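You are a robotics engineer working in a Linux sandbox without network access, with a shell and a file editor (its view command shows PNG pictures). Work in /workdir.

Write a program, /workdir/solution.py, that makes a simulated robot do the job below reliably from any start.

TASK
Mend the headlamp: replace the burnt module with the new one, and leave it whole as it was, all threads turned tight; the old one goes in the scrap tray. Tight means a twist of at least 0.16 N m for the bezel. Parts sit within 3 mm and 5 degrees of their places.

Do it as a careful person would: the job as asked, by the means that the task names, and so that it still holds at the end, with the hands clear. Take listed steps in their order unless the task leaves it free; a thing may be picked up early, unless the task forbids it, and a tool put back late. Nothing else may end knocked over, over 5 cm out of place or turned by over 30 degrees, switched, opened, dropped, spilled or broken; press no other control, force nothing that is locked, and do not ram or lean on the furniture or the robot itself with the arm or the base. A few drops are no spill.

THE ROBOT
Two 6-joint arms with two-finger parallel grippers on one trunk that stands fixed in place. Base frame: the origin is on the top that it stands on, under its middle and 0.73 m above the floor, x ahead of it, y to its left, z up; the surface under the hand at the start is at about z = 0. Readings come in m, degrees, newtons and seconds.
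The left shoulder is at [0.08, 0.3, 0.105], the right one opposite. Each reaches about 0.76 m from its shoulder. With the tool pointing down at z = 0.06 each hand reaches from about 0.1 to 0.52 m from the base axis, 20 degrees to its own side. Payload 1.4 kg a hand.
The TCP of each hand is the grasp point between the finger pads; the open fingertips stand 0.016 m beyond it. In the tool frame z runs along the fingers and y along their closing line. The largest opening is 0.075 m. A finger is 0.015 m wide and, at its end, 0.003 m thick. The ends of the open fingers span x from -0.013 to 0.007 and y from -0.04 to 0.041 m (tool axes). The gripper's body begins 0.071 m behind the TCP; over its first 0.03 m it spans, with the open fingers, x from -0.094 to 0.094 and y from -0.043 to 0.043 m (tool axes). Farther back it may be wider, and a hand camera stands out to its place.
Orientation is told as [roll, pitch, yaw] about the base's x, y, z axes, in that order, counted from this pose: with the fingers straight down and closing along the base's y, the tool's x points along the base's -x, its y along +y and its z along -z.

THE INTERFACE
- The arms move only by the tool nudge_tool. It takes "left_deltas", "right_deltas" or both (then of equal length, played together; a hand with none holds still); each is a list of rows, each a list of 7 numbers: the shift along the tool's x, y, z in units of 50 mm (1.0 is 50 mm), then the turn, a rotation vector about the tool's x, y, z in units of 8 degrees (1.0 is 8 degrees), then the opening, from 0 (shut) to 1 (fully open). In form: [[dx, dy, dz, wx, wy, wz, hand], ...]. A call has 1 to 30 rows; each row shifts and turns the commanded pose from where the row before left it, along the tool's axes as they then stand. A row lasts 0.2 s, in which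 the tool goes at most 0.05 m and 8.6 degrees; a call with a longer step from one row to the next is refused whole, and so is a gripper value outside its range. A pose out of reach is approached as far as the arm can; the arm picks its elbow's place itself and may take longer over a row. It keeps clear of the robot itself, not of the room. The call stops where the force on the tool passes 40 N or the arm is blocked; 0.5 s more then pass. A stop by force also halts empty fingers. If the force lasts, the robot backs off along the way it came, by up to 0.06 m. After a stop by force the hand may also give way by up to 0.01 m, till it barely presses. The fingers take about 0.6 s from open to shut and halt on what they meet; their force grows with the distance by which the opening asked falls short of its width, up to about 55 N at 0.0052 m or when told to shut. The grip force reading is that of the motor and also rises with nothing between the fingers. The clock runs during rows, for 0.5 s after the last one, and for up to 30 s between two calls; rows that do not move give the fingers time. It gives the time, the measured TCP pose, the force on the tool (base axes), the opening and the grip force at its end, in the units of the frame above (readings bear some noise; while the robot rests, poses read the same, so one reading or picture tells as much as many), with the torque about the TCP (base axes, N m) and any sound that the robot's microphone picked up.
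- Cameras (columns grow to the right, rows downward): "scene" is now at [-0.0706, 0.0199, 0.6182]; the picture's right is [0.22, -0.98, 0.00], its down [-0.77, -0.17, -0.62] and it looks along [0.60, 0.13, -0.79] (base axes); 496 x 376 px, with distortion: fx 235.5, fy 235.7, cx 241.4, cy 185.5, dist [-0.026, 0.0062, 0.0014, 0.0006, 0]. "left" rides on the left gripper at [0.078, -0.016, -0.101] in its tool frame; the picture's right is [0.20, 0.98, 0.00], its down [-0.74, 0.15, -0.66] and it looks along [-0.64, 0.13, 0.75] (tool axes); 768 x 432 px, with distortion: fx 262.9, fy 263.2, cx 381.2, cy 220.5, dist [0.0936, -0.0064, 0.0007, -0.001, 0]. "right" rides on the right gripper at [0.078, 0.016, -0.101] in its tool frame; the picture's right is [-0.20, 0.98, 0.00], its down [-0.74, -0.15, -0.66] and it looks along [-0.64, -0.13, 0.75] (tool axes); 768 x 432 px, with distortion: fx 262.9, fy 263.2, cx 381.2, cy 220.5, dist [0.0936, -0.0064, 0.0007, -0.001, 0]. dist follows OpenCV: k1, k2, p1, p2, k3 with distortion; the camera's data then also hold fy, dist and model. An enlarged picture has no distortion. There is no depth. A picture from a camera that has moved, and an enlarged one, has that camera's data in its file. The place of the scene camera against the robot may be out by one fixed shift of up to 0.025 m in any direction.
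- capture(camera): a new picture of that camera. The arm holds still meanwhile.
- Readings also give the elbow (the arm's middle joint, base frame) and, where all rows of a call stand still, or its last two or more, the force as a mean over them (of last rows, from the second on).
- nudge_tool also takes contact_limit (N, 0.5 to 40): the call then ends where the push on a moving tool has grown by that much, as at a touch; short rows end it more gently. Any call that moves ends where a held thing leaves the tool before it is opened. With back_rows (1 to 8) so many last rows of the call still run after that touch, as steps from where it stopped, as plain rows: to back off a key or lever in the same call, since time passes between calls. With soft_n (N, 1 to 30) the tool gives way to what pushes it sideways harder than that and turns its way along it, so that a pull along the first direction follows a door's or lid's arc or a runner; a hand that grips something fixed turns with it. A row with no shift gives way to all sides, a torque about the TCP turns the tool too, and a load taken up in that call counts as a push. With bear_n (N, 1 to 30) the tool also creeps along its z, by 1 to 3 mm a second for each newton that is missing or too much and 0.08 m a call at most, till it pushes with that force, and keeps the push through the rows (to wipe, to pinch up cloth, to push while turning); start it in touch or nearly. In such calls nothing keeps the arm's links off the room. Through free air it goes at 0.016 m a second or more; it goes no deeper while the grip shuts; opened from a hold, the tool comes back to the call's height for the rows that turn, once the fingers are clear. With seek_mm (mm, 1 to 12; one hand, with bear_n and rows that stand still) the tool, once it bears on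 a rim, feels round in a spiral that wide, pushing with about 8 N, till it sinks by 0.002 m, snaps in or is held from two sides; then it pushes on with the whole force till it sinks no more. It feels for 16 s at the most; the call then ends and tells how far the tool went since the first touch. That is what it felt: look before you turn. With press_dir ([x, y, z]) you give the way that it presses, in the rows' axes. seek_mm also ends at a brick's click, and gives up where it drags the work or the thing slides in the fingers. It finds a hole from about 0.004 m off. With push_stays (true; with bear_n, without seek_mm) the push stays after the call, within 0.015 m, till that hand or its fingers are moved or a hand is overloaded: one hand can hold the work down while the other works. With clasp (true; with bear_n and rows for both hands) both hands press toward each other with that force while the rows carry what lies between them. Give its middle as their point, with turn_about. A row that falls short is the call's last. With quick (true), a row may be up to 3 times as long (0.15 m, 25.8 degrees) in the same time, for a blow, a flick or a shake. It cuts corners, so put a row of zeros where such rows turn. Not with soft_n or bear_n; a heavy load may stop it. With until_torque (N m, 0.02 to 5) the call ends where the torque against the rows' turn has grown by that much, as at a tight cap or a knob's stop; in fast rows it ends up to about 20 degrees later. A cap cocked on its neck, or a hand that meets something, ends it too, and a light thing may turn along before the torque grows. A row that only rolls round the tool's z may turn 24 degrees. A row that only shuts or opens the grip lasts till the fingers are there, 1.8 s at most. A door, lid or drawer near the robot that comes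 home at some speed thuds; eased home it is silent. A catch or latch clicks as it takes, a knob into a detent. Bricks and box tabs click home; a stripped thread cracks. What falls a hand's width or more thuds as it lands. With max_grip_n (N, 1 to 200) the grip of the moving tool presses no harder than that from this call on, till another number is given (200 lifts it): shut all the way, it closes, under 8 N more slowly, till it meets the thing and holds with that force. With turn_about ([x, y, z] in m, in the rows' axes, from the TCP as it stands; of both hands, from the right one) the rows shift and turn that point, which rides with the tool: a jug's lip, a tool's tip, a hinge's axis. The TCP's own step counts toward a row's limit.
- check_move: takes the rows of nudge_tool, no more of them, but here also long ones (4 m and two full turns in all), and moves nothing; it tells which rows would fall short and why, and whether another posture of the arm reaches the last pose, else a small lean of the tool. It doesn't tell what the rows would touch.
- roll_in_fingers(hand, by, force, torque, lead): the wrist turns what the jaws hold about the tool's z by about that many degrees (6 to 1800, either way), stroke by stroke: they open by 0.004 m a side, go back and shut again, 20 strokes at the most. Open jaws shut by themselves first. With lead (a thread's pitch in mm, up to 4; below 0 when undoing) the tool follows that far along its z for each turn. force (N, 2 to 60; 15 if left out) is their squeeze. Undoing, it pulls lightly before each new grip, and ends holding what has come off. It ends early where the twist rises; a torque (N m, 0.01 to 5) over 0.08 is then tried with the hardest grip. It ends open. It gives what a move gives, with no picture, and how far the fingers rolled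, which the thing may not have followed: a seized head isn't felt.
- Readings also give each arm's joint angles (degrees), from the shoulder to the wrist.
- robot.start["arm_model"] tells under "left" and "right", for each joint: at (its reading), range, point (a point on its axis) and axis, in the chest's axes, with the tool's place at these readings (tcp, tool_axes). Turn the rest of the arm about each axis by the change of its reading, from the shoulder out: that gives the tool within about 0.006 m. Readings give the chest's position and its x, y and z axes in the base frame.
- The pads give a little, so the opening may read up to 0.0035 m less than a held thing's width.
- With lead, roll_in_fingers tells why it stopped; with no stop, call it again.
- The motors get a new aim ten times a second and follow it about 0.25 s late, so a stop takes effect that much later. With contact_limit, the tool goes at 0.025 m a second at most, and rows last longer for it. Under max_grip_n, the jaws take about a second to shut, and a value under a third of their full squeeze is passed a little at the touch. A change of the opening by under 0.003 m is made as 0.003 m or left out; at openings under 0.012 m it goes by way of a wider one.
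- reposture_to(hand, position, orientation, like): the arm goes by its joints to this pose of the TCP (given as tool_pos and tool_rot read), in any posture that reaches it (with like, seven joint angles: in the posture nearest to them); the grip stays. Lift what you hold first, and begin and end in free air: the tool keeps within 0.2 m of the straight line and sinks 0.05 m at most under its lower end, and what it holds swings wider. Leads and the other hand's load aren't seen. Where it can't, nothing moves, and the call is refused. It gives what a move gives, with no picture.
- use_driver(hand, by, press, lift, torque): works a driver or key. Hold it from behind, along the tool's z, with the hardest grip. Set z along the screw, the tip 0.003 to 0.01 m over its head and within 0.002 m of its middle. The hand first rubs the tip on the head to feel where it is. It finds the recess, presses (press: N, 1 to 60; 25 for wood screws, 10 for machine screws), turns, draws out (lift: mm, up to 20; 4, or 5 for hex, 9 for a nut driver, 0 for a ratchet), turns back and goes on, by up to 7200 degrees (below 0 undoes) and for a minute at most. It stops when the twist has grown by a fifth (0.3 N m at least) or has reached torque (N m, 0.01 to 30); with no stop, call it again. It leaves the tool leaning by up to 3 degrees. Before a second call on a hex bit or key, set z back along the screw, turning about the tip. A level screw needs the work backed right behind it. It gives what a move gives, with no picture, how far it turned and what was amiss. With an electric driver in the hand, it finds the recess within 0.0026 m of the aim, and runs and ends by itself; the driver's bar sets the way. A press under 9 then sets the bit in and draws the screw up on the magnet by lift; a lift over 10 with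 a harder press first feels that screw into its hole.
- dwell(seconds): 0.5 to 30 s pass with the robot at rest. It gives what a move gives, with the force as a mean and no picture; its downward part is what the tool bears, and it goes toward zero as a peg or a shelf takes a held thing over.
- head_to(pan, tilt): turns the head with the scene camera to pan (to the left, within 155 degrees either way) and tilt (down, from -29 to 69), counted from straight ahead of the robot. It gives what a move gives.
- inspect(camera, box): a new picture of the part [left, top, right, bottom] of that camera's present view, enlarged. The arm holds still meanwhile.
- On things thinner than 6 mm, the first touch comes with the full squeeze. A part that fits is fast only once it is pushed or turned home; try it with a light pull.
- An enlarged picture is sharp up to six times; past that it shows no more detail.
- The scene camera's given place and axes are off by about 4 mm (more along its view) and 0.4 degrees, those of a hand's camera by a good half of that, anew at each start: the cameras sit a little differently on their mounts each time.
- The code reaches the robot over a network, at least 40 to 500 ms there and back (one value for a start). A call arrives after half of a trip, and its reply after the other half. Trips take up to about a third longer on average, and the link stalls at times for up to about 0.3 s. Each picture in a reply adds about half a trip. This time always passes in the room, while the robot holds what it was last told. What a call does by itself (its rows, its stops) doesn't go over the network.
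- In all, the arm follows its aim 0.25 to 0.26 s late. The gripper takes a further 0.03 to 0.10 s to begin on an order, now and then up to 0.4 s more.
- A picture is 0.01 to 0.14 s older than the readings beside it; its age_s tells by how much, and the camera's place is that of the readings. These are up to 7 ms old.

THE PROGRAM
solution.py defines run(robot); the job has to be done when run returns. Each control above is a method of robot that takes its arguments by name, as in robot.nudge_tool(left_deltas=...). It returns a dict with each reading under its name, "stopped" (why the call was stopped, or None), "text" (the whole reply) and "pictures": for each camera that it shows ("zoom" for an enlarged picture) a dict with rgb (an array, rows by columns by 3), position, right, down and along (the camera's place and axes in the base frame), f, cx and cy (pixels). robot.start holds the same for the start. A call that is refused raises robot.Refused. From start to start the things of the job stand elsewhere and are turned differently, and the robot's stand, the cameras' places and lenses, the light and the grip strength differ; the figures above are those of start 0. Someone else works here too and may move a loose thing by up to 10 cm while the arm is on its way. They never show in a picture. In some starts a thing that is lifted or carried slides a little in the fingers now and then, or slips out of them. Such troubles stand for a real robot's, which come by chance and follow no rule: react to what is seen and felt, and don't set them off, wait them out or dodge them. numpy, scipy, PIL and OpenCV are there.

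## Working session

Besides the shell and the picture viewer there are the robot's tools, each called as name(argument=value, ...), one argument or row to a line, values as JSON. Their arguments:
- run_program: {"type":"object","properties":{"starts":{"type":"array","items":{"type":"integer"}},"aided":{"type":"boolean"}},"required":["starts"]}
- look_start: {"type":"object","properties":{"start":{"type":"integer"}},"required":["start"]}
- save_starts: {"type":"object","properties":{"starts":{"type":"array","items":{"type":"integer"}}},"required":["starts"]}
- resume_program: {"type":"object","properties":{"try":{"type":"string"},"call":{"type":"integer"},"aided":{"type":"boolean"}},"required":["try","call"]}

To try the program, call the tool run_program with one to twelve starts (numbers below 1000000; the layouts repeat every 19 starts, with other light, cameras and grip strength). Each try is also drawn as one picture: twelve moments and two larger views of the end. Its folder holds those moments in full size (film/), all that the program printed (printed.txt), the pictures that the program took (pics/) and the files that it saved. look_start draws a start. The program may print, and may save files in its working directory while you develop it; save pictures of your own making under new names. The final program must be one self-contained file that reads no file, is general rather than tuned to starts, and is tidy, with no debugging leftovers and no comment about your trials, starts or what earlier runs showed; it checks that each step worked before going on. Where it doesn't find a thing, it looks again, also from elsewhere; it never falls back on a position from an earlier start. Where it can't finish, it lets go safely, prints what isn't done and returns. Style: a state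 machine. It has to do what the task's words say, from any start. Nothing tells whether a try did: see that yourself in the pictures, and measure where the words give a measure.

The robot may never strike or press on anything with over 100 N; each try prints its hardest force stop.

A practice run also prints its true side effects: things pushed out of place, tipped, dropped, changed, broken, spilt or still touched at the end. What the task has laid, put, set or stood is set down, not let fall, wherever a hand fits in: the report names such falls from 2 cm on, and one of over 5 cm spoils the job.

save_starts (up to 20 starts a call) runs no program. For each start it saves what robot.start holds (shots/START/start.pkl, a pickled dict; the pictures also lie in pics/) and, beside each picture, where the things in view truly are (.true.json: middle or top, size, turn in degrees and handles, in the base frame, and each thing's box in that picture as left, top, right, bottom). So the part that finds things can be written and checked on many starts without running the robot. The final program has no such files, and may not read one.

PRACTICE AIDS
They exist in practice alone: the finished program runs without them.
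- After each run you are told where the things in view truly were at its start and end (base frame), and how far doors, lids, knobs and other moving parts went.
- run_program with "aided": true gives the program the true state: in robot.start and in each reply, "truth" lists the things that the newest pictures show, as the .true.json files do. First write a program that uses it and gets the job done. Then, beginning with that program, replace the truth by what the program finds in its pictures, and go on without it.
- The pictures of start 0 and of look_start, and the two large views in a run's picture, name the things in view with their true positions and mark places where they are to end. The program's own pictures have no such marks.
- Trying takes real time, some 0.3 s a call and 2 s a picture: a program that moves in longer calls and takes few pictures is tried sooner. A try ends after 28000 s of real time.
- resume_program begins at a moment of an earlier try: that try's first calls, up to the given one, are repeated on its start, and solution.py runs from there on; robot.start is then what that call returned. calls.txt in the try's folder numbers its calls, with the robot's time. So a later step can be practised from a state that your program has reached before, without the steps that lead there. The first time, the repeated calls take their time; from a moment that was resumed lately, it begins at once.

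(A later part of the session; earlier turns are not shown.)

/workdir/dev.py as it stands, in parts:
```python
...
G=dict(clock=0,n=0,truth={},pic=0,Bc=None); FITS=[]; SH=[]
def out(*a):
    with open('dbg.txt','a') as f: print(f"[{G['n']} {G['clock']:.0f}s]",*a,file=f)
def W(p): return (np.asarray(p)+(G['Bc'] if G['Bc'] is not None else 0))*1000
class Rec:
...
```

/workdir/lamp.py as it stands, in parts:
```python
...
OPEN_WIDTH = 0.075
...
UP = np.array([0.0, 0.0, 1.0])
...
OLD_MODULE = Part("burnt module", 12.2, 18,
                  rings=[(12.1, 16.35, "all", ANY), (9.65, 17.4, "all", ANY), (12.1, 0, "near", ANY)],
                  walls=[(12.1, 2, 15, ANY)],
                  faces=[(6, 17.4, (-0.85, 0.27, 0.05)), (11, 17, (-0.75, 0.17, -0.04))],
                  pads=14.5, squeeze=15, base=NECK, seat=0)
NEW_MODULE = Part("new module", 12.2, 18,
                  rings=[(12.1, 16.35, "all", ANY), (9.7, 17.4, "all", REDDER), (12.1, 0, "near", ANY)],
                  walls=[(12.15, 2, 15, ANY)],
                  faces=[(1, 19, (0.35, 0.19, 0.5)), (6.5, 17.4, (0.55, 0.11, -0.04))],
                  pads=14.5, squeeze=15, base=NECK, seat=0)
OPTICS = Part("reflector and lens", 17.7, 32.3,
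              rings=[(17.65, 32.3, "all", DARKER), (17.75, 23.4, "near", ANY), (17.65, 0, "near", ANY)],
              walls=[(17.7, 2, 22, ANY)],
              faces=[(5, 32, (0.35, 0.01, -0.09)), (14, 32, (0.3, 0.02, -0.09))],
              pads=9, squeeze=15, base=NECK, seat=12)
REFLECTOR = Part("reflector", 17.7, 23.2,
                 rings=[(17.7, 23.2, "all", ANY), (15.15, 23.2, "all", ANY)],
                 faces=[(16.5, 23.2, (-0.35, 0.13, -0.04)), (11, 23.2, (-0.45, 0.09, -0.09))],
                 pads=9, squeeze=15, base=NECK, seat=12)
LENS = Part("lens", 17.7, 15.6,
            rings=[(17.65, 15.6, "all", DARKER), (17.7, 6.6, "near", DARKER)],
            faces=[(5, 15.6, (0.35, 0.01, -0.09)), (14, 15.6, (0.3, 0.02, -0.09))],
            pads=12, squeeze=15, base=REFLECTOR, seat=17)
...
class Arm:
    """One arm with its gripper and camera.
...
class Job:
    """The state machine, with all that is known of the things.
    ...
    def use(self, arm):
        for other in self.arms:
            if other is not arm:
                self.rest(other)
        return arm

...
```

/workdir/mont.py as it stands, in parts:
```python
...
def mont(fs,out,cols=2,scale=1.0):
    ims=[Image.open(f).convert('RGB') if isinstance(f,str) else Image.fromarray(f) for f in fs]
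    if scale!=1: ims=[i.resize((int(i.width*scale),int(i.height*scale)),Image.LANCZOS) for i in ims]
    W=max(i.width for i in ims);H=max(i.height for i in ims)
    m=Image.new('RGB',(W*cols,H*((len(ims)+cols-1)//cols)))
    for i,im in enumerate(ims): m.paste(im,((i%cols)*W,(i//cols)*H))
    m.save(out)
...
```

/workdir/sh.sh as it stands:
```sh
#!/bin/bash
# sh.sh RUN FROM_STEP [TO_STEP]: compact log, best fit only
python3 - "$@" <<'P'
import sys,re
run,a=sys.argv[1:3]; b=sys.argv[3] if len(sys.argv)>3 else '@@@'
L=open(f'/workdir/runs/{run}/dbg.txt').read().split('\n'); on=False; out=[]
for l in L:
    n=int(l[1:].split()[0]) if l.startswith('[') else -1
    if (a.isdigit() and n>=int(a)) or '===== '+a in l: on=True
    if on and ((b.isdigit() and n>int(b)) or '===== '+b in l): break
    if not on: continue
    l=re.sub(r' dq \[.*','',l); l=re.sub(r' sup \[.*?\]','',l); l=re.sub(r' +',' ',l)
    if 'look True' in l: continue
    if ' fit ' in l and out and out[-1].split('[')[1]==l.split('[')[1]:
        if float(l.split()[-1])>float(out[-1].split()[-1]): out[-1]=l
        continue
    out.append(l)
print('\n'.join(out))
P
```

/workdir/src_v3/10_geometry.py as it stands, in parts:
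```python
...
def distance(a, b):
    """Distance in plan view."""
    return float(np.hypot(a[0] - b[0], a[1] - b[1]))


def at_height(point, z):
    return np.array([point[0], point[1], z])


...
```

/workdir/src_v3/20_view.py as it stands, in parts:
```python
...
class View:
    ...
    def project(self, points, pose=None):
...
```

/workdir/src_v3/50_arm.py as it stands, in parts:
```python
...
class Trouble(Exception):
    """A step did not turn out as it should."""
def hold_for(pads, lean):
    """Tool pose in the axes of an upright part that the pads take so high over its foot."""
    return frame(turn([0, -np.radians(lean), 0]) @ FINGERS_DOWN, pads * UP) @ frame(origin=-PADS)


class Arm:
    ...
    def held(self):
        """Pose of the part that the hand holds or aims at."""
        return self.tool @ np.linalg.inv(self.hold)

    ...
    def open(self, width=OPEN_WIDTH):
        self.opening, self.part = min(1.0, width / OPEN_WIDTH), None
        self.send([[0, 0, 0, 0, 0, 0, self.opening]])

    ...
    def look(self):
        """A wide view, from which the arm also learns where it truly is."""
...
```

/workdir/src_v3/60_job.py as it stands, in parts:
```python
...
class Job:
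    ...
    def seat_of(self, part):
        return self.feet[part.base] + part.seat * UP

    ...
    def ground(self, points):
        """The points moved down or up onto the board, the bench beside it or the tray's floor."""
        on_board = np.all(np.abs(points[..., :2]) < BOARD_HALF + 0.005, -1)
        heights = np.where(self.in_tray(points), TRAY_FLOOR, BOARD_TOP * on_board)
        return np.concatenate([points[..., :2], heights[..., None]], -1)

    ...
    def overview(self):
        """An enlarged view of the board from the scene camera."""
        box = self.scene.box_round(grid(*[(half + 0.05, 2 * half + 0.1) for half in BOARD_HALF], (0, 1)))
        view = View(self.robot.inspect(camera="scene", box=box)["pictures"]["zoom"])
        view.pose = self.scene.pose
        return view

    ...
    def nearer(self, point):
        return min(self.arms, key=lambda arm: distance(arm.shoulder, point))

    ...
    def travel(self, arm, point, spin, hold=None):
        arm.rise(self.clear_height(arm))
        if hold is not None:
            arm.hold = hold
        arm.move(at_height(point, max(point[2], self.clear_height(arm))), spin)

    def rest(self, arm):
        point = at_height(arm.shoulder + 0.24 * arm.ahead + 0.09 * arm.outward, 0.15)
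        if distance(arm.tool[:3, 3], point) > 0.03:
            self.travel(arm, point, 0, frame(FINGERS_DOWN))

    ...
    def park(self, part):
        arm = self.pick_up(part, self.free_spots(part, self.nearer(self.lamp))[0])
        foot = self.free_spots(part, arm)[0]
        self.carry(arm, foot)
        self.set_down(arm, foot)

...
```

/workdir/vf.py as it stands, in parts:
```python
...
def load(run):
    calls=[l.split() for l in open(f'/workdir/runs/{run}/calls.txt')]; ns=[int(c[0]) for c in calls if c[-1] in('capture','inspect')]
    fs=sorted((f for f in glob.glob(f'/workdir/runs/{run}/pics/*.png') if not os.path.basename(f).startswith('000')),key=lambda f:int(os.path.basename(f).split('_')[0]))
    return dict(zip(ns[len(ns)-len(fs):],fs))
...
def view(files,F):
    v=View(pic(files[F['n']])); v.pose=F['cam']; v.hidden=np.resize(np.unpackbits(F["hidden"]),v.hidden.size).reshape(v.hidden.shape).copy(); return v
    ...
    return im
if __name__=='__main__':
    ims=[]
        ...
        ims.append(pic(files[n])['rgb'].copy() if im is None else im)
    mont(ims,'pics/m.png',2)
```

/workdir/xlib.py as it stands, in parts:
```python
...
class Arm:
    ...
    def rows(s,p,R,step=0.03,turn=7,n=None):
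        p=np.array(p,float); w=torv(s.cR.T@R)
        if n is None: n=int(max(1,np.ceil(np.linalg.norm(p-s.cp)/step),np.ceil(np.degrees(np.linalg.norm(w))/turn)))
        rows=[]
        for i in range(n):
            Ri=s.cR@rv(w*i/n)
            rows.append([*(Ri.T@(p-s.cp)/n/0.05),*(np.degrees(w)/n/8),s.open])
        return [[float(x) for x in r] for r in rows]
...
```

```bash
cd /workdir && cat > inj.py <<'P'
"""dev only: lets parts go in mid-carry and records how they land"""
import dev,lamp,pickle,numpy as np
from dev import *
RNG=np.random.default_rng(); ARMED={}; DATA=[]
_send=Arm.send
def send(s,rows,**k):
    if ARMED.get('now') and s.part and len(rows)>2:
        ARMED['now']=False; i=int(RNG.integers(1,min(len(rows),6))); op=(s.width+.006)/OPEN_WIDTH
        for r in rows[i:]: r[6]=op
        out('#### DROP',s.part.name,'row',i,'of',len(rows))
        _send(s,rows,**k); _send(s,[[0]*6+[op]]*3+[[0]*7]*3); s.command=s.goal=s.angles; raise Trouble('dropped')
    return _send(s,rows,**k)
Arm.send=send
_move=Arm.move
def move(s,point,*a,**k):
    if ARMED.get('carry') and s.part and distance(point,s.held[:3,3])>.04: ARMED.update(carry=False,now=True)
    return _move(s,point,*a,**k)
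Arm.move=move
def keep(v): return dict(n=v.n,pose=v.pose,hidden=np.packbits(v.hidden))
def true_foot(job,name): return np.array([*G['truth'][name][:2],0])-G['Bc']
def record(job,names,shapes,ref):
    job.robot.dwell(seconds=4)
    for arm in job.arms: arm.open(); job.rest(arm)
    over=job.overview()
    for name,part in zip(names,shapes):
        foot=job.ground(true_foot(job,name)); vs=[]
        try:
            arm=job.use(job.nearer(foot))
            for spin in (-90,-30,30,90):
                job.travel(arm,foot+.075*UP,spin,hold_for(part.radius,0)); vs.append(keep(arm.look()))
        except Trouble: pass
        t=[t for t in G['all'].values() if t['name']==name][0]
        DATA.append(dict(name=name,over=keep(over),ref=keep(ref),views=vs,truth=t,Bc=G['Bc'],feet={p.name:f for p,f in job.feet.items()},tray=job.tray))
        out('#### LANDED',name,np.array(t['centre'])*1000,'tilt',t['tilt'],'lamp',W(job.lamp)); pickle.dump(DATA,open('drops.pkl','wb'))
        job.feet[part]=at_height(foot,max(.012,t['centre'][2]-.01))
G['all']={}
_see=Rec.see
def see(s,r):
    _see(s,r); G['all'].update({t['name']:t for t in r.get('truth') or [] if 'centre' in t})
Rec.see=see
def dropping(job,action,names,shapes):
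    for arm in job.arms: job.rest(arm)
    ref=job.overview(); ARMED['carry']=True
    try: action()
    except Trouble: pass
    ARMED.clear()
    for arm in job.arms: arm.part=None
    record(job,names,shapes,ref)
def script(job):
    if RNG.random()<.35: dropping(job,lambda:job.park(OPTICS),['reflector','lens'],[REFLECTOR,LENS])
    else:
        del job.feet[OPTICS]; job.feet[REFLECTOR]=job.seat_of(REFLECTOR); job.feet[LENS]=job.seat_of(LENS)
        job.park(LENS); dropping(job,lambda:job.park(REFLECTOR),['reflector'],[REFLECTOR])
    job.feet.pop(OPTICS,None)
    dropping(job,job.scrap_old,['burnt module'],[OLD_MODULE])
    dropping(job,job.fit_new,['new module'],[NEW_MODULE])
    raise KeyboardInterrupt
def run(robot):
    Job.park_optics=script
    try: dev.run(robot)
    except KeyboardInterrupt: pass
P
cat > solution.py <<'P'
import sys
sys.path.insert(0,'/workdir')
import inj
def run(robot):
    inj.run(robot)
P
python3 -c "import solution"
```

```text
(no output)
```

run_program(
  starts=[241,242,243,244,245,246,247,248,249,250,251,252],
  aided=true,
)

```text
start 241: the program ran to its end; ended at 358 s after 237 calls; force stops 0; side effects: none; picture: runs/042_start241/film.png
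truly, at the start (base frame, m): new module middle [0.391, -0.026, 0.023], turned -45.0 degrees; lens middle [0.27, 0.1, 0.08], turned -90.0 degrees; bezel middle [0.27, 0.1, 0.067], turned -90.0 degrees; scrap tray top [0.365, 0.285, 0.016], turned -90.0 degrees; scrap tray middle [0.365, 0.285, 0.022], turned -90.0 degrees; headlamp board middle [0.315, 0.1, 0.012], turned -90.0 degrees; headlamp body middle [0.269, 0.1, 0.031], turned -90.0 degrees; headlamp leaflet middle [0.583, 0.1, 0.133], turned -90.0 degrees
truly, at the end (base frame, m): new module middle [0.362, 0.016, 0.024], turned -126.0 degrees; reflector middle [0.363, 0.095, 0.024], turned -85.0 degrees; lens middle [0.346, 0.182, 0.02], turned -66.0 degrees; bezel middle [0.192, 0.02, 0.036], turned 6.0 degrees; burnt module middle [0.433, 0.2, 0.024], turned 111.0 degrees; scrap tray top [0.365, 0.285, 0.016], turned -90.0 degrees; headlamp board middle [0.315, 0.1, 0.012], turned -90.0 degrees; headlamp body middle [0.269, 0.1, 0.031], turned -89.0 degrees; headlamp leaflet middle [0.583, 0.1, 0.133], turned -90.0 degrees; scrap tray middle [0.365, 0.285, 0.022], turned -90.0 degrees

start 242: the program ran to its end; ended at 440 s after 260 calls; force stops 0; side effects: lamp reflector on the floor; picture: runs/042_start242/film.png
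truly, at the start (base frame, m): new module middle [0.459, -0.228, 0.023], turned -156.0 degrees; lens middle [0.32, -0.05, 0.08], turned -90.0 degrees; bezel middle [0.32, -0.05, 0.067], turned -90.0 degrees; scrap tray top [0.413, -0.018, 0.016], turned -97.0 degrees; headlamp board middle [0.365, -0.05, 0.012], turned -90.0 degrees; headlamp body middle [0.319, -0.05, 0.031], turned -90.0 degrees; scrap tray middle [0.413, -0.018, 0.022], turned -97.0 degrees; headlamp leaflet middle [0.633, -0.05, 0.133], turned -90.0 degrees
truly, at the end (base frame, m): new module middle [0.405, -0.193, 0.024], turned -171.0 degrees; lens middle [0.395, -0.129, 0.02], turned -107.0 degrees; bezel middle [0.241, -0.13, 0.036], turned -31.0 degrees; burnt module middle [0.333, -0.042, 0.061], turned -90.0 degrees; scrap tray top [0.413, -0.018, 0.016], turned -97.0 degrees; headlamp board middle [0.365, -0.05, 0.012], turned -90.0 degrees; headlamp body middle [0.319, -0.05, 0.031], turned -89.0 degrees; scrap tray middle [0.413, -0.018, 0.022], turned -97.0 degrees; headlamp leaflet middle [0.633, -0.05, 0.133], turned -90.0 degrees

start 243: the program ran to its end; ended at 388 s after 248 calls; force stops 0; side effects: none; picture: runs/042_start243/film.png
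truly, at the start (base frame, m): new module middle [0.421, -0.187, 0.023], turned 125.0 degrees; lens middle [0.32, 0.0, 0.08], turned -90.0 degrees; bezel middle [0.32, 0.0, 0.067], turned -90.0 degrees; scrap tray top [0.415, 0.185, 0.016], turned -90.0 degrees; scrap tray middle [0.415, 0.185, 0.022], turned -90.0 degrees; headlamp board middle [0.365, 0.0, 0.012], turned -90.0 degrees; headlamp body middle [0.319, 0.0, 0.031], turned -90.0 degrees; headlamp leaflet middle [0.633, 0.0, 0.133], turned -90.0 degrees
truly, at the end (base frame, m): new module middle [0.387, -0.129, 0.023], turned 116.0 degrees; reflector middle [0.281, 0.088, 0.024], turned 143.0 degrees; lens middle [0.394, 0.08, 0.02], turned -69.0 degrees; bezel middle [0.239, 0.083, 0.036], turned 26.0 degrees; burnt module middle [0.37, 0.099, 0.023], turned -71.0 degrees; scrap tray top [0.415, 0.185, 0.016], turned -90.0 degrees; headlamp board middle [0.365, 0.0, 0.012], turned -90.0 degrees; headlamp body middle [0.319, 0.0, 0.031], turned -89.0 degrees; scrap tray middle [0.415, 0.185, 0.022], turned -90.0 degrees; headlamp leaflet middle [0.633, 0.0, 0.133], turned -90.0 degrees

start 244: the program ran to its end; ended at 1085 s after 500 calls; force stops 0; side effects: lamp body was pushed out of place; picture: runs/042_start244/film.png
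truly, at the start (base frame, m): new module middle [0.436, -0.279, 0.023], turned -108.0 degrees; lens middle [0.32, -0.1, 0.08], turned -90.0 degrees; bezel middle [0.32, -0.1, 0.067], turned -90.0 degrees; scrap tray top [0.415, 0.085, 0.016], turned -90.0 degrees; headlamp board middle [0.365, -0.1, 0.012], turned -90.0 degrees; headlamp body middle [0.319, -0.1, 0.031], turned -90.0 degrees; scrap tray middle [0.415, 0.085, 0.022], turned -90.0 degrees; headlamp leaflet middle [0.633, -0.1, 0.133], turned -90.0 degrees
truly, at the end (base frame, m): new module middle [0.436, -0.279, 0.023], turned -108.0 degrees; lens middle [0.217, -0.158, 0.08], turned -103.0 degrees; bezel middle [0.216, -0.159, 0.072], turned 28.0 degrees; scrap tray top [0.415, 0.085, 0.016], turned -90.0 degrees; headlamp body middle [0.215, -0.158, 0.031], turned -116.0 degrees; headlamp board middle [0.365, -0.1, 0.012], turned -90.0 degrees; scrap tray middle [0.415, 0.085, 0.022], turned -90.0 degrees; headlamp leaflet middle [0.633, -0.1, 0.133], turned -90.0 degrees
Trying to take off the bezel: the bezel is nowhere to be seen.
Trying to take off the reflector and lens: the lens does not stand as it seemed to.
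Trying to stand up what has toppled: the lens does not lie as it seemed to.
Trying to put the lens back on the reflector: the reflector does not stand as it seemed to.
Trying to stand up what has toppled: the reflector does not lie as it seemed to.
Trying to put the lens back on the reflector: the reflector does not stand as it seemed to.
Trying to stand up what has toppled: the reflector does not lie as it seemed to.
Trying to put the lens back on the reflector: the lens does not stand as it seemed to.
Trying to stand up what has toppled: the lens does not lie as it seemed to.
Trying to put the lens back on the reflector: the reflector has toppled.
Trying to stand up what has toppled: the fingers did not close on the reflector.
Trying to stand up what has toppled: the fingers did not close on the reflector.
Trying to stand up what has toppled: the fingers did not close on the reflector.
Trying to stand up what has toppled: the reflector has toppled.
Trying to stand up what has toppled: the reflector has toppled.
Not done: stand up what has toppled; put the lens back on the reflector; put the burnt module in the scrap tray; put in the new module; put back the reflector and lens; put back the bezel; screw the bezel tight; draw the hands clear.

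start 245: the program ran to its end; ended at 384 s after 251 calls; force stops 0; side effects: none; picture: runs/042_start245/film.png
truly, at the start (base frame, m): new module middle [0.456, -0.082, 0.023], turned 136.0 degrees; lens middle [0.32, 0.0, 0.08], turned -90.0 degrees; bezel middle [0.32, 0.0, 0.067], turned -90.0 degrees; scrap tray top [0.415, 0.185, 0.016], turned -90.0 degrees; scrap tray middle [0.415, 0.185, 0.022], turned -90.0 degrees; headlamp board middle [0.365, 0.0, 0.012], turned -90.0 degrees; headlamp body middle [0.319, 0.0, 0.031], turned -90.0 degrees; headlamp leaflet middle [0.633, 0.0, 0.133], turned -90.0 degrees
truly, at the end (base frame, m): new module middle [0.419, -0.063, 0.023], turned 141.0 degrees; reflector middle [0.383, -0.095, 0.024], turned -102.0 degrees; lens middle [0.241, -0.161, 0.02], turned -97.0 degrees; bezel middle [0.241, -0.081, 0.036], turned 27.0 degrees; burnt module middle [0.351, 0.064, 0.023], turned -78.0 degrees; scrap tray top [0.415, 0.185, 0.016], turned -90.0 degrees; headlamp board middle [0.365, 0.0, 0.012], turned -90.0 degrees; headlamp body middle [0.319, 0.0, 0.031], turned -89.0 degrees; headlamp leaflet middle [0.633, 0.0, 0.133], turned -90.0 degrees; scrap tray middle [0.415, 0.185, 0.022], turned -90.0 degrees

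start 246: the program ran to its end; ended at 394 s after 243 calls; force stops 0; side effects: lamp burnt was dropped, not set down; picture: runs/042_start246/film.png
truly, at the start (base frame, m): new module middle [0.394, 0.005, 0.023], turned 124.0 degrees; lens middle [0.32, 0.05, 0.08], turned -90.0 degrees; bezel middle [0.32, 0.05, 0.067], turned -90.0 degrees; scrap tray top [0.415, 0.235, 0.016], turned -90.0 degrees; scrap tray middle [0.415, 0.235, 0.022], turned -90.0 degrees; headlamp board middle [0.365, 0.05, 0.012], turned -90.0 degrees; headlamp body middle [0.319, 0.05, 0.031], turned -90.0 degrees; headlamp leaflet middle [0.633, 0.05, 0.133], turned -90.0 degrees
truly, at the end (base frame, m): new module middle [0.426, 0.027, 0.024], turned 89.0 degrees; reflector middle [0.37, 0.098, 0.03], turned -76.0 degrees; lens middle [0.374, 0.1, 0.047], turned -68.0 degrees; bezel middle [0.241, 0.133, 0.036], turned 29.0 degrees; burnt module middle [0.366, 0.136, 0.023], turned -72.0 degrees; scrap tray top [0.415, 0.235, 0.016], turned -90.0 degrees; headlamp board middle [0.365, 0.05, 0.012], turned -90.0 degrees; headlamp body middle [0.319, 0.05, 0.031], turned -89.0 degrees; headlamp leaflet middle [0.633, 0.05, 0.133], turned -90.0 degrees; scrap tray middle [0.415, 0.235, 0.022], turned -90.0 degrees

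start 247: the program ran to its end; ended at 447 s after 248 calls; force stops 0; side effects: none; picture: runs/042_start247/film.png
truly, at the start (base frame, m): new module middle [0.402, -0.144, 0.023], turned 163.0 degrees; lens middle [0.32, -0.1, 0.08], turned -90.0 degrees; bezel middle [0.32, -0.1, 0.067], turned -90.0 degrees; scrap tray top [0.415, 0.085, 0.016], turned -90.0 degrees; headlamp board middle [0.365, -0.1, 0.012], turned -90.0 degrees; headlamp body middle [0.319, -0.1, 0.031], turned -90.0 degrees; scrap tray middle [0.415, 0.085, 0.022], turned -90.0 degrees; headlamp leaflet middle [0.633, -0.1, 0.133], turned -90.0 degrees
truly, at the end (base frame, m): new module middle [0.433, -0.123, 0.023], turned 167.0 degrees; reflector middle [0.244, -0.137, 0.031], turned -60.0 degrees; lens middle [0.22, -0.143, 0.02], turned -60.0 degrees; bezel middle [0.243, -0.021, 0.036], turned 47.0 degrees; burnt module middle [0.367, 0.005, 0.023], turned -78.0 degrees; scrap tray top [0.415, 0.085, 0.016], turned -90.0 degrees; headlamp board middle [0.365, -0.1, 0.012], turned -90.0 degrees; headlamp body middle [0.319, -0.1, 0.031], turned -89.0 degrees; headlamp leaflet middle [0.633, -0.1, 0.133], turned -90.0 degrees; scrap tray middle [0.415, 0.085, 0.022], turned -90.0 degrees

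start 248: the program ran to its end; ended at 421 s after 267 calls; force stops 0; side effects: none; picture: runs/042_start248/film.png
truly, at the start (base frame, m): new module middle [0.392, -0.086, 0.023], turned -175.0 degrees; lens middle [0.27, -0.05, 0.08], turned -90.0 degrees; bezel middle [0.27, -0.05, 0.067], turned -90.0 degrees; scrap tray top [0.365, 0.135, 0.016], turned -90.0 degrees; scrap tray middle [0.365, 0.135, 0.022], turned -90.0 degrees; headlamp board middle [0.315, -0.05, 0.012], turned -90.0 degrees; headlamp body middle [0.269, -0.05, 0.031], turned -90.0 degrees; headlamp leaflet middle [0.583, -0.05, 0.133], turned -90.0 degrees
truly, at the end (base frame, m): new module middle [0.392, -0.14, 0.023], turned 175.0 degrees; reflector middle [0.21, 0.008, 0.03], turned -126.0 degrees; lens middle [0.345, -0.15, 0.02], turned -112.0 degrees; bezel middle [0.191, -0.131, 0.036], turned -1.0 degrees; burnt module middle [0.297, 0.082, 0.024], turned 144.0 degrees; scrap tray top [0.365, 0.135, 0.016], turned -90.0 degrees; headlamp board middle [0.315, -0.05, 0.012], turned -90.0 degrees; headlamp body middle [0.269, -0.05, 0.031], turned -89.0 degrees; headlamp leaflet middle [0.583, -0.05, 0.133], turned -90.0 degrees; scrap tray middle [0.365, 0.135, 0.022], turned -90.0 degrees

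start 249: the program ran to its end; ended at 469 s after 258 calls; force stops 0; side effects: none; picture: runs/042_start249/film.png
truly, at the start (base frame, m): new module middle [0.424, -0.172, 0.023], turned -56.0 degrees; lens middle [0.32, 0.0, 0.08], turned -90.0 degrees; bezel middle [0.32, 0.0, 0.067], turned -90.0 degrees; scrap tray top [0.415, 0.185, 0.016], turned -90.0 degrees; scrap tray middle [0.415, 0.185, 0.022], turned -90.0 degrees; headlamp board middle [0.365, 0.0, 0.012], turned -90.0 degrees; headlamp body middle [0.319, 0.0, 0.031], turned -90.0 degrees; headlamp leaflet middle [0.633, 0.0, 0.133], turned -90.0 degrees
truly, at the end (base frame, m): new module middle [0.385, -0.106, 0.023], turned -68.0 degrees; reflector middle [0.384, -0.067, 0.024], turned -99.0 degrees; lens middle [0.241, -0.161, 0.02], turned -97.0 degrees; bezel middle [0.239, -0.08, 0.036], turned 32.0 degrees; burnt module middle [0.38, 0.104, 0.023], turned -119.0 degrees; scrap tray top [0.415, 0.185, 0.016], turned -90.0 degrees; headlamp board middle [0.365, 0.0, 0.012], turned -90.0 degrees; headlamp body middle [0.319, 0.0, 0.031], turned -89.0 degrees; headlamp leaflet middle [0.633, 0.0, 0.133], turned -90.0 degrees; scrap tray middle [0.415, 0.185, 0.022], turned -90.0 degrees

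start 250: the program ran to its end; ended at 424 s after 232 calls; force stops 0; side effects: none; picture: runs/042_start250/film.png
truly, at the start (base frame, m): new module middle [0.386, -0.207, 0.023], turned 118.0 degrees; lens middle [0.27, -0.05, 0.08], turned -90.0 degrees; bezel middle [0.27, -0.05, 0.067], turned -90.0 degrees; scrap tray top [0.374, -0.081, 0.016], turned -142.0 degrees; scrap tray middle [0.374, -0.081, 0.022], turned -142.0 degrees; headlamp board middle [0.315, -0.05, 0.012], turned -90.0 degrees; headlamp body middle [0.269, -0.05, 0.031], turned -90.0 degrees; headlamp leaflet middle [0.583, -0.05, 0.133], turned -90.0 degrees
truly, at the end (base frame, m): new module middle [0.311, -0.109, 0.023], turned 140.0 degrees; reflector middle [0.194, 0.011, 0.024], turned 166.0 degrees; lens middle [0.199, 0.058, 0.02], turned 109.0 degrees; bezel middle [0.191, -0.132, 0.036], turned -31.0 degrees; burnt module middle [0.295, 0.076, 0.024], turned 159.0 degrees; scrap tray top [0.378, -0.084, 0.016], turned -140.0 degrees; headlamp body middle [0.269, -0.05, 0.031], turned -89.0 degrees; scrap tray middle [0.378, -0.084, 0.022], turned -140.0 degrees; headlamp board middle [0.315, -0.05, 0.012], turned -90.0 degrees; headlamp leaflet middle [0.583, -0.05, 0.133], turned -90.0 degrees

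start 251: the program ran to its end; ended at 432 s after 227 calls; force stops 0; side effects: none; picture: runs/042_start251/film.png
truly, at the start (base frame, m): new module middle [0.329, -0.15, 0.023], turned 168.0 degrees; lens middle [0.22, 0.0, 0.08], turned -90.0 degrees; bezel middle [0.22, 0.0, 0.067], turned -90.0 degrees; scrap tray top [0.316, 0.021, 0.016], turned -118.0 degrees; scrap tray middle [0.316, 0.021, 0.022], turned -118.0 degrees; headlamp leaflet middle [0.533, 0.0, 0.133], turned -90.0 degrees; headlamp board middle [0.265, 0.0, 0.012], turned -90.0 degrees; headlamp body middle [0.219, 0.0, 0.031], turned -90.0 degrees
truly, at the end (base frame, m): new module middle [0.276, -0.077, 0.056], turned -177.0 degrees; reflector middle [0.271, -0.067, 0.024], turned -104.0 degrees; lens middle [0.272, -0.067, 0.037], turned -104.0 degrees; bezel middle [0.142, -0.081, 0.036], turned 4.0 degrees; burnt module middle [0.349, 0.038, 0.028], turned 63.0 degrees; scrap tray top [0.316, 0.021, 0.016], turned -118.0 degrees; headlamp body middle [0.219, -0.001, 0.031], turned -90.0 degrees; headlamp board middle [0.265, 0.0, 0.012], turned -90.0 degrees; scrap tray middle [0.316, 0.021, 0.022], turned -118.0 degrees; headlamp leaflet middle [0.533, 0.0, 0.133], turned -90.0 degrees

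start 252: the program ran to its end; ended at 393 s after 260 calls; force stops 0; side effects: none; picture: runs/042_start252/film.png
truly, at the start (base frame, m): new module middle [0.471, -0.144, 0.023], turned 138.0 degrees; lens middle [0.32, -0.05, 0.08], turned -90.0 degrees; bezel middle [0.32, -0.05, 0.067], turned -90.0 degrees; scrap tray top [0.415, 0.135, 0.016], turned -90.0 degrees; scrap tray middle [0.415, 0.135, 0.022], turned -90.0 degrees; headlamp board middle [0.365, -0.05, 0.012], turned -90.0 degrees; headlamp body middle [0.319, -0.05, 0.031], turned -90.0 degrees; headlamp leaflet middle [0.633, -0.05, 0.133], turned -90.0 degrees
truly, at the end (base frame, m): new module middle [0.416, -0.112, 0.023], turned 145.0 degrees; reflector middle [0.262, 0.035, 0.024], turned 147.0 degrees; lens middle [0.395, -0.132, 0.02], turned -101.0 degrees; bezel middle [0.241, -0.132, 0.036], turned 32.0 degrees; burnt module middle [0.351, 0.015, 0.023], turned -79.0 degrees; scrap tray top [0.415, 0.135, 0.016], turned -90.0 degrees; headlamp board middle [0.365, -0.05, 0.012], turned -90.0 degrees; headlamp body middle [0.319, -0.05, 0.031], turned -89.0 degrees; headlamp leaflet middle [0.633, -0.05, 0.133], turned -90.0 degrees; scrap tray middle [0.415, 0.135, 0.022], turned -90.0 degrees
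truly, parts that move: light switch rocker turns from -7 (shut) to 7 (open) degrees: 7 at the start, 7 to 7 on the way, 7 at the end
```

```bash
cd /workdir && ./sh.sh 042_start244 UNSCREW 125 | cut -c1-165 | grep -v nospot | head -120
```

```text
[19 32s] ===== UNSCREW
[20 39s] move r foot [ 320.9 -100.0 90.8] tilt 0.2 spin 100 err [ 0.0 -1.0 1.1] F [1.2, 0.1, 0.2] tw 0.03 w 0.0751
[21 40s] open r foot [ 320.8 -100.0 90.8] tilt 0.2 spin 100 err [-0.1 -1.0 1.1] F [1.4, 0.8, 0.8] tw 0.03 w 0.0751 0.0
[23 40s] fit bezel [319.9 -99.9 42.4] tilt [-0.0 -0.1] share 0.95
[24 43s] move r foot [ 319.9 -101.3 91.3] tilt 0.2 spin 100 err [ 0.0 -1.4 0.8] F [1.7, 1.3, 0.3] tw -0.02 w 0.0751
[25 45s] move r foot [320.6 -99.9 40.9] tilt 0.1 spin 100 err [ 0.7 0.1 -1.6] F [-0.1, -0.2, 0.4] tw 0.04 w 0.0751
[26 46s] move r foot [ 320.1 -100.0 41.0] tilt 0.2 spin 100 err [ 0.2 -0.0 -1.5] F [-0.2, -0.2, -0.6] tw 0.01 w 0.0751
[27 49s] shake r foot [ 320.0 -100.7 42.2] tilt 0.1 spin 100 err [ 0.0 -0.8 -0.2] F [-0.6, 0.0, -0.3] tw -0.03 w 0.0751
[29 49s] fit bezel [ 320.1 -100.3 42.7] tilt [ 0.0 -0.1] share 0.96
[30 52s] TRUTH bezel [ 319.0 -100.0 43.0] tilt 0 yaw -90.0
[30 52s] TRUTH headlamp body [ 318.0 -100.0 12.0] tilt 0 yaw -90.0
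[30 52s] close r foot [ 319.4 -100.1 41.9] tilt 0.1 spin 100 err [ 0.3 -0.5 -0.2] F [0.7, -1.1, -0.4] tw 0.01 w 0.0459 28.2
[31 59s] TRUTH bezel [ 320.0 -100.0 44.0] tilt 0 yaw 103.0
[31 59s] TRUTH headlamp body [ 319.0 -100.0 12.0] tilt 0 yaw -89.0
[32 60s] move r foot [319.2 -97.9 43.8] tilt 0.4 spin -100 err [-0.9 2.2 1.0] F [3.1, 3.6, 2.0] tw -0.08 w 0.0459
[33 62s] open r foot [319.1 -98.0 43.7] tilt 0.4 spin -100 err [-1.0 2.1 1.0] F [1.6, 1.6, -0.1] tw -0.01 w 0.0748 0.1
[35 70s] move r foot [318.1 -98.2 42.5] tilt 0.3 spin 100 err [-1.8 2.0 -0.2] F [-0.1, -0.4, -0.5] tw 0.03 w 0.0748
[36 73s] shake r foot [ 319.1 -100.1 42.3] tilt 0.1 spin 100 err [-0.9 0.2 -0.4] F [-0.9, -0.1, -0.5] tw 0.03 w 0.0748
[38 73s] fit bezel [ 319.9 -100.7 43.5] tilt [ 0.0 -0.1] share 0.97
[39 76s] close r foot [319.5 -99.7 42.5] tilt 0.2 spin 100 err [-0.6 0.2 -0.3] F [-0.3, 0.3, -0.4] tw 0.01 w 0.0456 28.1
[40 83s] TRUTH bezel [ 320.0 -100.0 45.0] tilt 0 yaw -58.0
[41 84s] move r foot [319.9 -98.3 44.4] tilt 0.3 spin -100 err [-0.1 2.3 0.9] F [1.4, 3.4, 1.1] tw -0.1 w 0.0456
[42 86s] open r foot [319.7 -99.0 43.7] tilt 0.3 spin -100 err [-0.1 1.6 0.2] F [1.5, 0.9, -0.3] tw -0.05 w 0.0745 0.1
[44 94s] move r foot [ 318.9 -101.6 43.7] tilt 0.1 spin 100 err [-1.0 -0.8 0.2] F [-0.1, 0.4, 0.4] tw 0.0 w 0.0745
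[45 97s] shake r foot [ 319.6 -101.8 43.6] tilt 0.2 spin 100 err [-0.3 -0.9 0.1] F [-0.4, -1.0, -1.5] tw -0.01 w 0.0745
[47 97s] fit bezel [ 320.1 -100.6 44.3] tilt [ 0.0 -0.1] share 0.97
[48 101s] close r foot [ 320.5 -101.6 43.4] tilt 0.2 spin 100 err [ 0.5 -0.5 0.2] F [-0.1, 0.6, 1.3] tw -0.01 w 0.0454 29.4
[50 109s] move r foot [319.1 -98.3 44.9] tilt 0.5 spin -100 err [-0.9 2.1 0.6] F [1.8, 3.4, 1.6] tw -0.07 w 0.0454
[51 110s] TRUTH bezel [ 320.0 -100.0 46.0] tilt 0 yaw 148.0
[51 110s] open r foot [319.0 -98.3 44.8] tilt 0.5 spin -100 err [-1.0 2.1 0.5] F [1.2, 0.9, 1.3] tw -0.01 w 0.0751 0.0
[53 118s] move r foot [ 319.6 -101.1 43.7] tilt 0.1 spin 100 err [-0.5 -0.5 -0.6] F [2.9, 1.4, 0.6] tw -0.02 w 0.0751
[54 121s] shake r foot [ 319.6 -100.8 44.5] tilt 0.1 spin 100 err [-0.5 -0.2 0.2] F [-0.8, -0.6, 0.3] tw 0.03 w 0.0751
[56 121s] fit bezel [ 320.1 -100.7 45.2] tilt [-0.0 -0.1] share 0.97
[57 125s] TRUTH bezel [ 320.0 -100.0 45.0] tilt 0 yaw 148.0
[57 125s] close r foot [ 320.3 -101.2 44.8] tilt 0.1 spin 100 err [-0.2 -0.2 0.2] F [0.6, 0.8, 0.1] tw 0.01 w 0.0456 28.1
[58 132s] TRUTH bezel [ 320.0 -100.0 46.0] tilt 0 yaw -19.0
[59 133s] TRUTH lens [ 321.0 -100.0 72.0] tilt 0 yaw -89.0
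[59 133s] move r foot [319.6 -98.3 46.5] tilt 0.3 spin -100 err [-0.5 2.2 1.4] F [1.2, 2.5, 2.7] tw -0.05 w 0.0456
[60 134s] open r foot [319.5 -98.7 46.4] tilt 0.2 spin -100 err [-0.5 1.9 1.3] F [1.4, 1.2, 0.3] tw -0.01 w 0.0751 0.1
[62 142s] move r foot [ 320.1 -100.4 44.4] tilt 0.2 spin 100 err [ 0.1 0.2 -0.8] F [-0.9, -0.2, -0.6] tw 0.03 w 0.0751
[63 145s] shake r foot [ 320.3 -100.8 46.0] tilt 0.1 spin 100 err [ 0.2 -0.1 0.8] F [-1.8, -0.8, -1.0] tw 0.02 w 0.0751
[65 145s] fit bezel [ 320.2 -100.9 46.0] tilt [ 0.0 -0.1] share 0.97
[66 149s] close r foot [ 320.6 -100.5 46.2] tilt 0.1 spin 100 err [0.3 0.0 1.1] F [-0.2, -0.9, -0.4] tw -0.03 w 0.0459 27.9
[67 156s] TRUTH lens [ 320.0 -100.0 72.0] tilt 0 yaw -89.0
[67 156s] TRUTH bezel [ 320.0 -100.0 47.0] tilt 0 yaw -178.0
[68 157s] move r foot [319.6 -98.7 48.0] tilt 0.5 spin -100 err [-0.7 2.0 2.1] F [2.5, 4.0, 2.0] tw -0.07 w 0.0459
[69 158s] open r foot [319.1 -99.7 46.2] tilt 0.2 spin -100 err [-1.1 1.0 0.2] F [1.0, 1.6, 0.4] tw -0.04 w 0.0748 0.0
[71 166s] move r foot [319.2 -99.8 45.7] tilt 0.2 spin 100 err [-1.0 1.0 -0.3] F [2.8, 1.5, 0.0] tw 0.0 w 0.0748
[72 169s] shake r foot [ 320.1 -100.1 44.0] tilt 0.3 spin 100 err [-0.0 0.9 -2.0] F [1.0, 0.2, -0.9] tw 0.03 w 0.0748
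[74 169s] fit bezel [ 319.8 -100.3 46.8] tilt [-0.0 -0.1] share 0.97
[75 174s] shake r foot [ 319.3 -100.5 45.6] tilt 0.2 spin 100 err [-0.4 -0.1 -1.2] F [0.4, 0.4, -0.2] tw -0.01 w 0.0748
[77 174s] fit bezel [ 319.7 -100.4 46.7] tilt [-0.0 -0.1] share 0.97
[78 177s] close r foot [ 319.7 -100.9 45.5] tilt 0.2 spin 100 err [ 0.2 -0.5 -1.1] F [-1.1, 1.1, -0.3] tw -0.07 w 0.0459 28.4
[79 184s] TRUTH bezel [ 320.0 -100.0 48.0] tilt 1 yaw 21.0
[80 185s] TRUTH bezel [ 321.0 -100.0 48.0] tilt 1 yaw 28.0
[80 185s] move r foot [319.9 -98.2 47.6] tilt 0.8 spin -100 err [0.1 1.8 0.9] F [1.3, 1.0, 0.0] tw -0.03 w 0.0459
[81 186s] TRUTH bezel [ 320.0 -100.0 48.0] tilt 0 yaw 28.0
[81 186s] open r foot [319.2 -99.0 47.6] tilt 0.4 spin -100 err [-0.5 1.2 0.8] F [1.1, -0.1, -0.1] tw -0.02 w 0.0751 0.1
[81 186s] ===== PARK_BEZEL
[81 186s] PLAN bezel right lean 10 0
[82 189s] move r foot [319.0 -97.5 96.5] tilt 0.3 spin -100 err [-0.2 1.3 2.0] F [-2.1, -1.7, -1.2] tw 0.03 w 0.0751
[83 193s] move r foot [ 319.0 -100.0 94.4] tilt 0.3 spin 0 err [-0.6 0.3 -0.1] F [2.5, 3.0, 1.3] tw -0.01 w 0.0751
[84 194s] open r foot [ 319.1 -100.0 94.3] tilt 0.3 spin 0 err [-0.5 0.3 -0.2] F [1.1, 2.6, 0.6] tw -0.02 w 0.0751 0.0
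[86 194s] fit bezel [320.7 -99.8 46.9] tilt [-0.0 0.1] share 0.94
[87 197s] move r foot [319.8 -98.9 94.8] tilt 0.3 spin 0 err [-0.8 0.8 0.4] F [-1.2, -1.1, -1.7] tw 0.05 w 0.0751
[88 199s] move r foot [318.9 -99.8 47.6] tilt 0.3 spin 0 err [-1.8 -0.1 0.6] F [0.6, 0.9, 1.5] tw -0.02 w 0.0751
[89 202s] shake r foot [ 319.7 -100.4 47.5] tilt 0.1 spin 0 err [-1.1 -0.6 0.6] F [-0.8, 0.5, -0.7] tw -0.01 w 0.0751
[91 202s] fit bezel [320.6 -99.6 47.4] tilt [0.1 0.1] share 0.83
[92 206s] shake r foot [ 321.9 -100.3 47.1] tilt 0.2 spin 0 err [ 1.2 -0.6 -0.3] F [0.2, 1.3, 0.5] tw 0.03 w 0.0751
[94 206s] fit bezel [320.5 -99.8 47.5] tilt [0.1 0.1] share 0.87
[95 210s] TRUTH bezel [ 320.0 -101.0 47.0] tilt 0 yaw 28.0
[95 210s] close r foot [321.4 -99.6 47.5] tilt 0.1 spin 0 err [ 1.1 -0.5 -0.2] F [0.2, 0.1, 0.9] tw -0.01 w 0.0456 20.0
[96 213s] TRUTH lens [ 321.0 -102.0 72.0] tilt 0 yaw -83.0
[96 213s] TRUTH bezel [ 322.0 -104.0 50.0] tilt 1 yaw 57.0
[96 213s] move r foot [ 321.3 -100.4 50.7] tilt 0.3 spin -30 err [ 0.0 -0.9 -0.8] F [-1.2, -0.5, -1.6] tw -0.03 w 0.0456
[98 215s] TRUTH lens [ 322.0 -102.0 72.0] tilt 0 yaw -84.0
[98 215s] TRUTH bezel [ 321.0 -100.0 47.0] tilt 0 yaw 56.0
[98 215s] TRUTH headlamp body [ 320.0 -100.0 12.0] tilt 0 yaw -90.0
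[98 215s] move r foot [321.1 -99.4 56.8] tilt 0.2 spin -30 err [-0.2 0.1 -0.8] F [0.5, -0.7, -0.6] tw 0.03 w 0.0456
[99 215s] TRUTH bezel [ 321.0 -100.0 48.0] tilt 0 yaw 56.0
[99 215s] stays_behind True
[100 218s] TRUTH lens [ 320.0 -101.0 109.0] tilt 1 yaw -84.0
[100 218s] TRUTH bezel [ 319.0 -100.0 84.0] tilt 1 yaw 56.0
[100 218s] TRUTH headlamp body [ 318.0 -100.0 48.0] tilt 1 yaw -90.0
[100 218s] move r foot [319.1 -98.7 93.1] tilt 0.9 spin -30 err [-1.0 0.3 -7.2] F [-0.4, -2.1, -3.8] tw 0.02 w 0.0456
[102 218s] fit bezel [318.9 -98.7 84.2] tilt [1.2 0.5] share 0.76
[103 221s] TRUTH lens [ 317.0 -101.0 121.0] tilt 0 yaw -83.0
[103 221s] TRUTH bezel [316.0 -99.0 96.0] tilt 0 yaw 56.0
[103 221s] TRUTH headlamp body [315.0 -99.0 60.0] tilt 0 yaw -89.0
[103 221s] move r foot [316.0 -98.0 96.2] tilt 0.6 spin -30 err [-2.6 0.9 -4.1] F [0.9, 0.4, -3.4] tw 0.07 w 0.0456
[105 221s] TRUTH headlamp body [315.0 -99.0 61.0] tilt 0 yaw -89.0
[105 221s] fit bezel [315.6 -97.7 95.8] tilt [0.6 0.3] share 0.75
[106 223s] TRUTH lens [ 316.0 -101.0 122.0] tilt 0 yaw -83.0
[106 223s] TRUTH bezel [315.0 -99.0 97.0] tilt 0 yaw 57.0
[106 223s] TRUTH headlamp body [314.0 -99.0 62.0] tilt 0 yaw -89.0
[106 223s] move r foot [314.2 -97.5 96.6] tilt 0.6 spin -30 err [-1.0 0.3 -3.7] F [2.1, 1.5, -1.0] tw 0.01 w 0.0456
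[107 225s] TRUTH lens [ 238.0 -182.0 125.0] tilt 0 yaw -118.0
[107 225s] TRUTH bezel [ 238.0 -181.0 101.0] tilt 0 yaw 22.0
[107 225s] TRUTH headlamp body [ 237.0 -180.0 64.0] tilt 0 yaw -124.0
[107 225s] move r foot [ 239.0 -180.8 100.5] tilt 0.4 spin 0 err [-1.7 -0.8 0.2] F [0.5, -1.2, -1.8] tw 0.02 w 0.0456
[108 228s] TRUTH lens [ 238.0 -182.0 76.0] tilt 6 yaw -118.0
[108 228s] TRUTH bezel [ 239.0 -180.0 52.0] tilt 6 yaw 22.0
[108 228s] TRUTH headlamp body [ 242.0 -177.0 4.0] tilt 6 yaw -124.0
[108 228s] move r foot [ 240.2 -179.4 50.8] tilt 1.3 spin 0 err [-1.4 -0.1 24.8] F [-3.3, 0.4, 23.7] tw -0.05 w 0.0459
[110 228s] fit bezel [ 241.3 -177.1 54.9] tilt [-5.0 -2.5] share 0.88
[111 230s] TRUTH lens [ 240.0 -183.0 77.0] tilt 5 yaw -118.0
[111 230s] TRUTH bezel [ 241.0 -181.0 52.0] tilt 5 yaw 21.0
[111 230s] TRUTH headlamp body [ 244.0 -178.0 5.0] tilt 5 yaw -124.0
[111 230s] move r foot [ 242.1 -178.4 45.8] tilt 2.0 spin 0 err [ 0.1 0.8 27.8] F [-4.0, -0.3, 22.1] tw -0.1 w 0.0456
[112 232s] TRUTH bezel [ 242.0 -181.0 52.0] tilt 5 yaw 21.0
[112 232s] TRUTH headlamp body [ 244.0 -179.0 5.0] tilt 5 yaw -124.0
[112 232s] move r foot [ 242.2 -178.3 38.7] tilt 2.0 spin 0 err [ 0.0 1.0 28.1] F [-2.5, 0.8, 25.2] tw -0.01 w 0.0456
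[113 233s] TRUTH lens [ 230.0 -174.0 74.0] tilt 12 yaw -113.0
[113 233s] TRUTH bezel [ 233.0 -175.0 48.0] tilt 12 yaw 21.0
[113 233s] TRUTH headlamp body [ 240.0 -176.0 2.0] tilt 12 yaw -123.0
[113 233s] open r foot [ 239.1 -177.0 23.1] tilt 1.5 spin 0 err [-2.3 2.1 12.6] F [-0.8, -1.5, 15.0] tw -0.04 w 0.0637 0.1
[114 235s] TRUTH lens [ 233.0 -177.0 74.0] tilt 9 yaw -111.0
[114 235s] TRUTH bezel [ 235.0 -176.0 49.0] tilt 9 yaw 23.0
[114 235s] TRUTH headlamp body [ 241.0 -176.0 2.0] tilt 9 yaw -122.0
[114 235s] move r foot [ 238.0 -175.9 79.6] tilt 0.7 spin 0 err [-1.3 0.7 1.7] F [-0.4, -0.8, -1.1] tw 0.0 w 0.0637
```

```bash
cd /workdir && grep -h -E "LANDED" runs/042_*/dbg.txt | cut -c1-120 | sed 's/#### LANDED//' ; cat > t_drop.py <<'P'
from vf import *
def cases(batch='042'):
    for d in sorted(glob.glob(f'runs/{batch}_*/drops.pkl')):
        run=d.split('/')[1]; files=load(run)
        for D in pickle.load(open(d,'rb')):
            def mk(k): return view(files,dict(n=k['n'],cam=k['pose'],hidden=k['hidden']))
            D['run']=run; D['mk']=mk; D['mid']=np.array(D['truth']['centre'])-D['Bc']; yield D
def crop(v,p,half=60,im=None,z=1.6):
    c=v.project(p).astype(int); c=np.clip(c,0,[v.width,v.height]); im=np.uint8(v.rgb) if im is None else im
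    return cv2.resize(np.pad(im,((half,half),(half,half),(0,0)))[c[1]:c[1]+2*half,c[0]:c[0]+2*half],None,fx=z,fy=z,interpolation=cv2.INTER_CUBIC)
if __name__=='__main__':
    ims=[]
    for i,D in enumerate(cases()):
        if not D['views']: continue
        im=crop(D['mk'](D['views'][1]),D['mid']); cv2.putText(im,f"{i} {D['run'][-3:]} {D['truth']['tilt']}",(2,14),0,.5,(0,255,255),1); ims.append(im)
    mont(ims,'pics/m.png',8)
P
python3 t_drop.py
```

```text
[170 256s]  reflector [360.0  98.0  24.0] tilt 0 lamp [270.2 100.4  43.0]
[204 304s]  burnt module [433.0 200.0  24.0] tilt 90 lamp [270.1 100.8  43.0]
[237 358s]  new module [362.0  16.0  24.0] tilt 90 lamp [270.1 100.8  43.0]
[189 326s]  reflector [-947.0 -207.0 -712.0] tilt 90 lamp [320.1 -49.6  43.0]
[230 388s]  burnt module [333.0 -42.0  61.0] tilt 0 lamp [320.0 -49.3  43.0]
[260 440s]  new module [ 405.0 -193.0   24.0] tilt 90 lamp [320.0 -49.3  43.0]
[176 276s]  reflector [281.0  88.0  24.0] tilt 180 lamp [320.0  -0.1  43.0]
[215 330s]  burnt module [370.0  99.0  23.0] tilt 0 lamp [320.1   0.3  43.0]
[248 388s]  new module [ 387.0 -129.0   23.0] tilt 0 lamp [320.1   0.3  43.0]
[176 272s]  reflector [383.0 -95.0  24.0] tilt 0 lamp [320.1   0.1  43.0]
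[215 323s]  burnt module [351.0  64.0  23.0] tilt 0 lamp [320.5   0.3  43.0]
[251 384s]  new module [419.0 -63.0  23.0] tilt 0 lamp [320.5   0.3  43.0]
[158 262s]  reflector [375.0 100.0  32.0] tilt 40 lamp [320.0  50.3  43.0]
[166 278s]  lens [384.0 105.0  48.0] tilt 83 lamp [320.0  50.3  43.0]
[210 337s]  burnt module [366.0 136.0  23.0] tilt 0 lamp [320.1  50.2  43.0]
[243 394s]  new module [426.0  27.0  24.0] tilt 90 lamp [320.1  50.2  43.0]
[160 294s]  reflector [ 244.0 -137.0   31.0] tilt 147 lamp [320.6 -99.7  43.0]
[168 311s]  lens [ 220.0 -143.0   20.0] tilt 180 lamp [320.6 -99.7  43.0]
[212 381s]  burnt module [367.0   5.0  23.0] tilt 0 lamp [ 320.0 -100.7   43.0]
[248 447s]  new module [ 433.0 -123.0   23.0] tilt 0 lamp [ 320.0 -100.7   43.0]
[181 285s]  reflector [210.0   8.0  30.0] tilt 90 lamp [270.2 -49.8  43.0]
[225 347s]  burnt module [297.0  82.0  24.0] tilt 90 lamp [269.4 -50.1  43.0]
[267 420s]  new module [ 392.0 -140.0   23.0] tilt 0 lamp [269.4 -50.1  43.0]
[183 334s]  reflector [384.0 -67.0  24.0] tilt 0 lamp [319.9   0.3  43.0]
[222 396s]  burnt module [380.0 104.0  23.0] tilt 162 lamp [320.2   0.3  43.0]
[258 468s]  new module [ 385.0 -106.0   23.0] tilt 0 lamp [320.2   0.3  43.0]
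[154 280s]  reflector [194.0  11.0  24.0] tilt 180 lamp [270.3 -49.2  43.0]
[162 297s]  lens [199.0  58.0  20.0] tilt 180 lamp [270.3 -49.2  43.0]
[196 356s]  burnt module [295.0  76.0  24.0] tilt 90 lamp [269.9 -49.3  43.0]
[232 424s]  new module [ 311.0 -109.0   23.0] tilt 0 lamp [269.9 -49.3  43.0]
[150 286s]  reflector [271.0 -67.0  24.0] tilt 0 lamp [220.4  -0.2  43.0]
[158 303s]  lens [272.0 -67.0  37.0] tilt 0 lamp [220.4  -0.2  43.0]
[197 369s]  burnt module [349.0  38.0  28.0] tilt 90 lamp [220.8  -0.3  43.0]
[227 432s]  new module [276.0 -77.0  56.0] tilt 0 lamp [220.8  -0.3  43.0]
[185 277s]  reflector [262.0  35.0  24.0] tilt 180 lamp [320.2 -49.6  43.0]
[230 338s]  burnt module [351.0  15.0  23.0] tilt 0 lamp [320.2 -49.7  43.0]
[260 393s]  new module [ 416.0 -112.0   23.0] tilt 0 lamp [320.2 -49.7  43.0]
```

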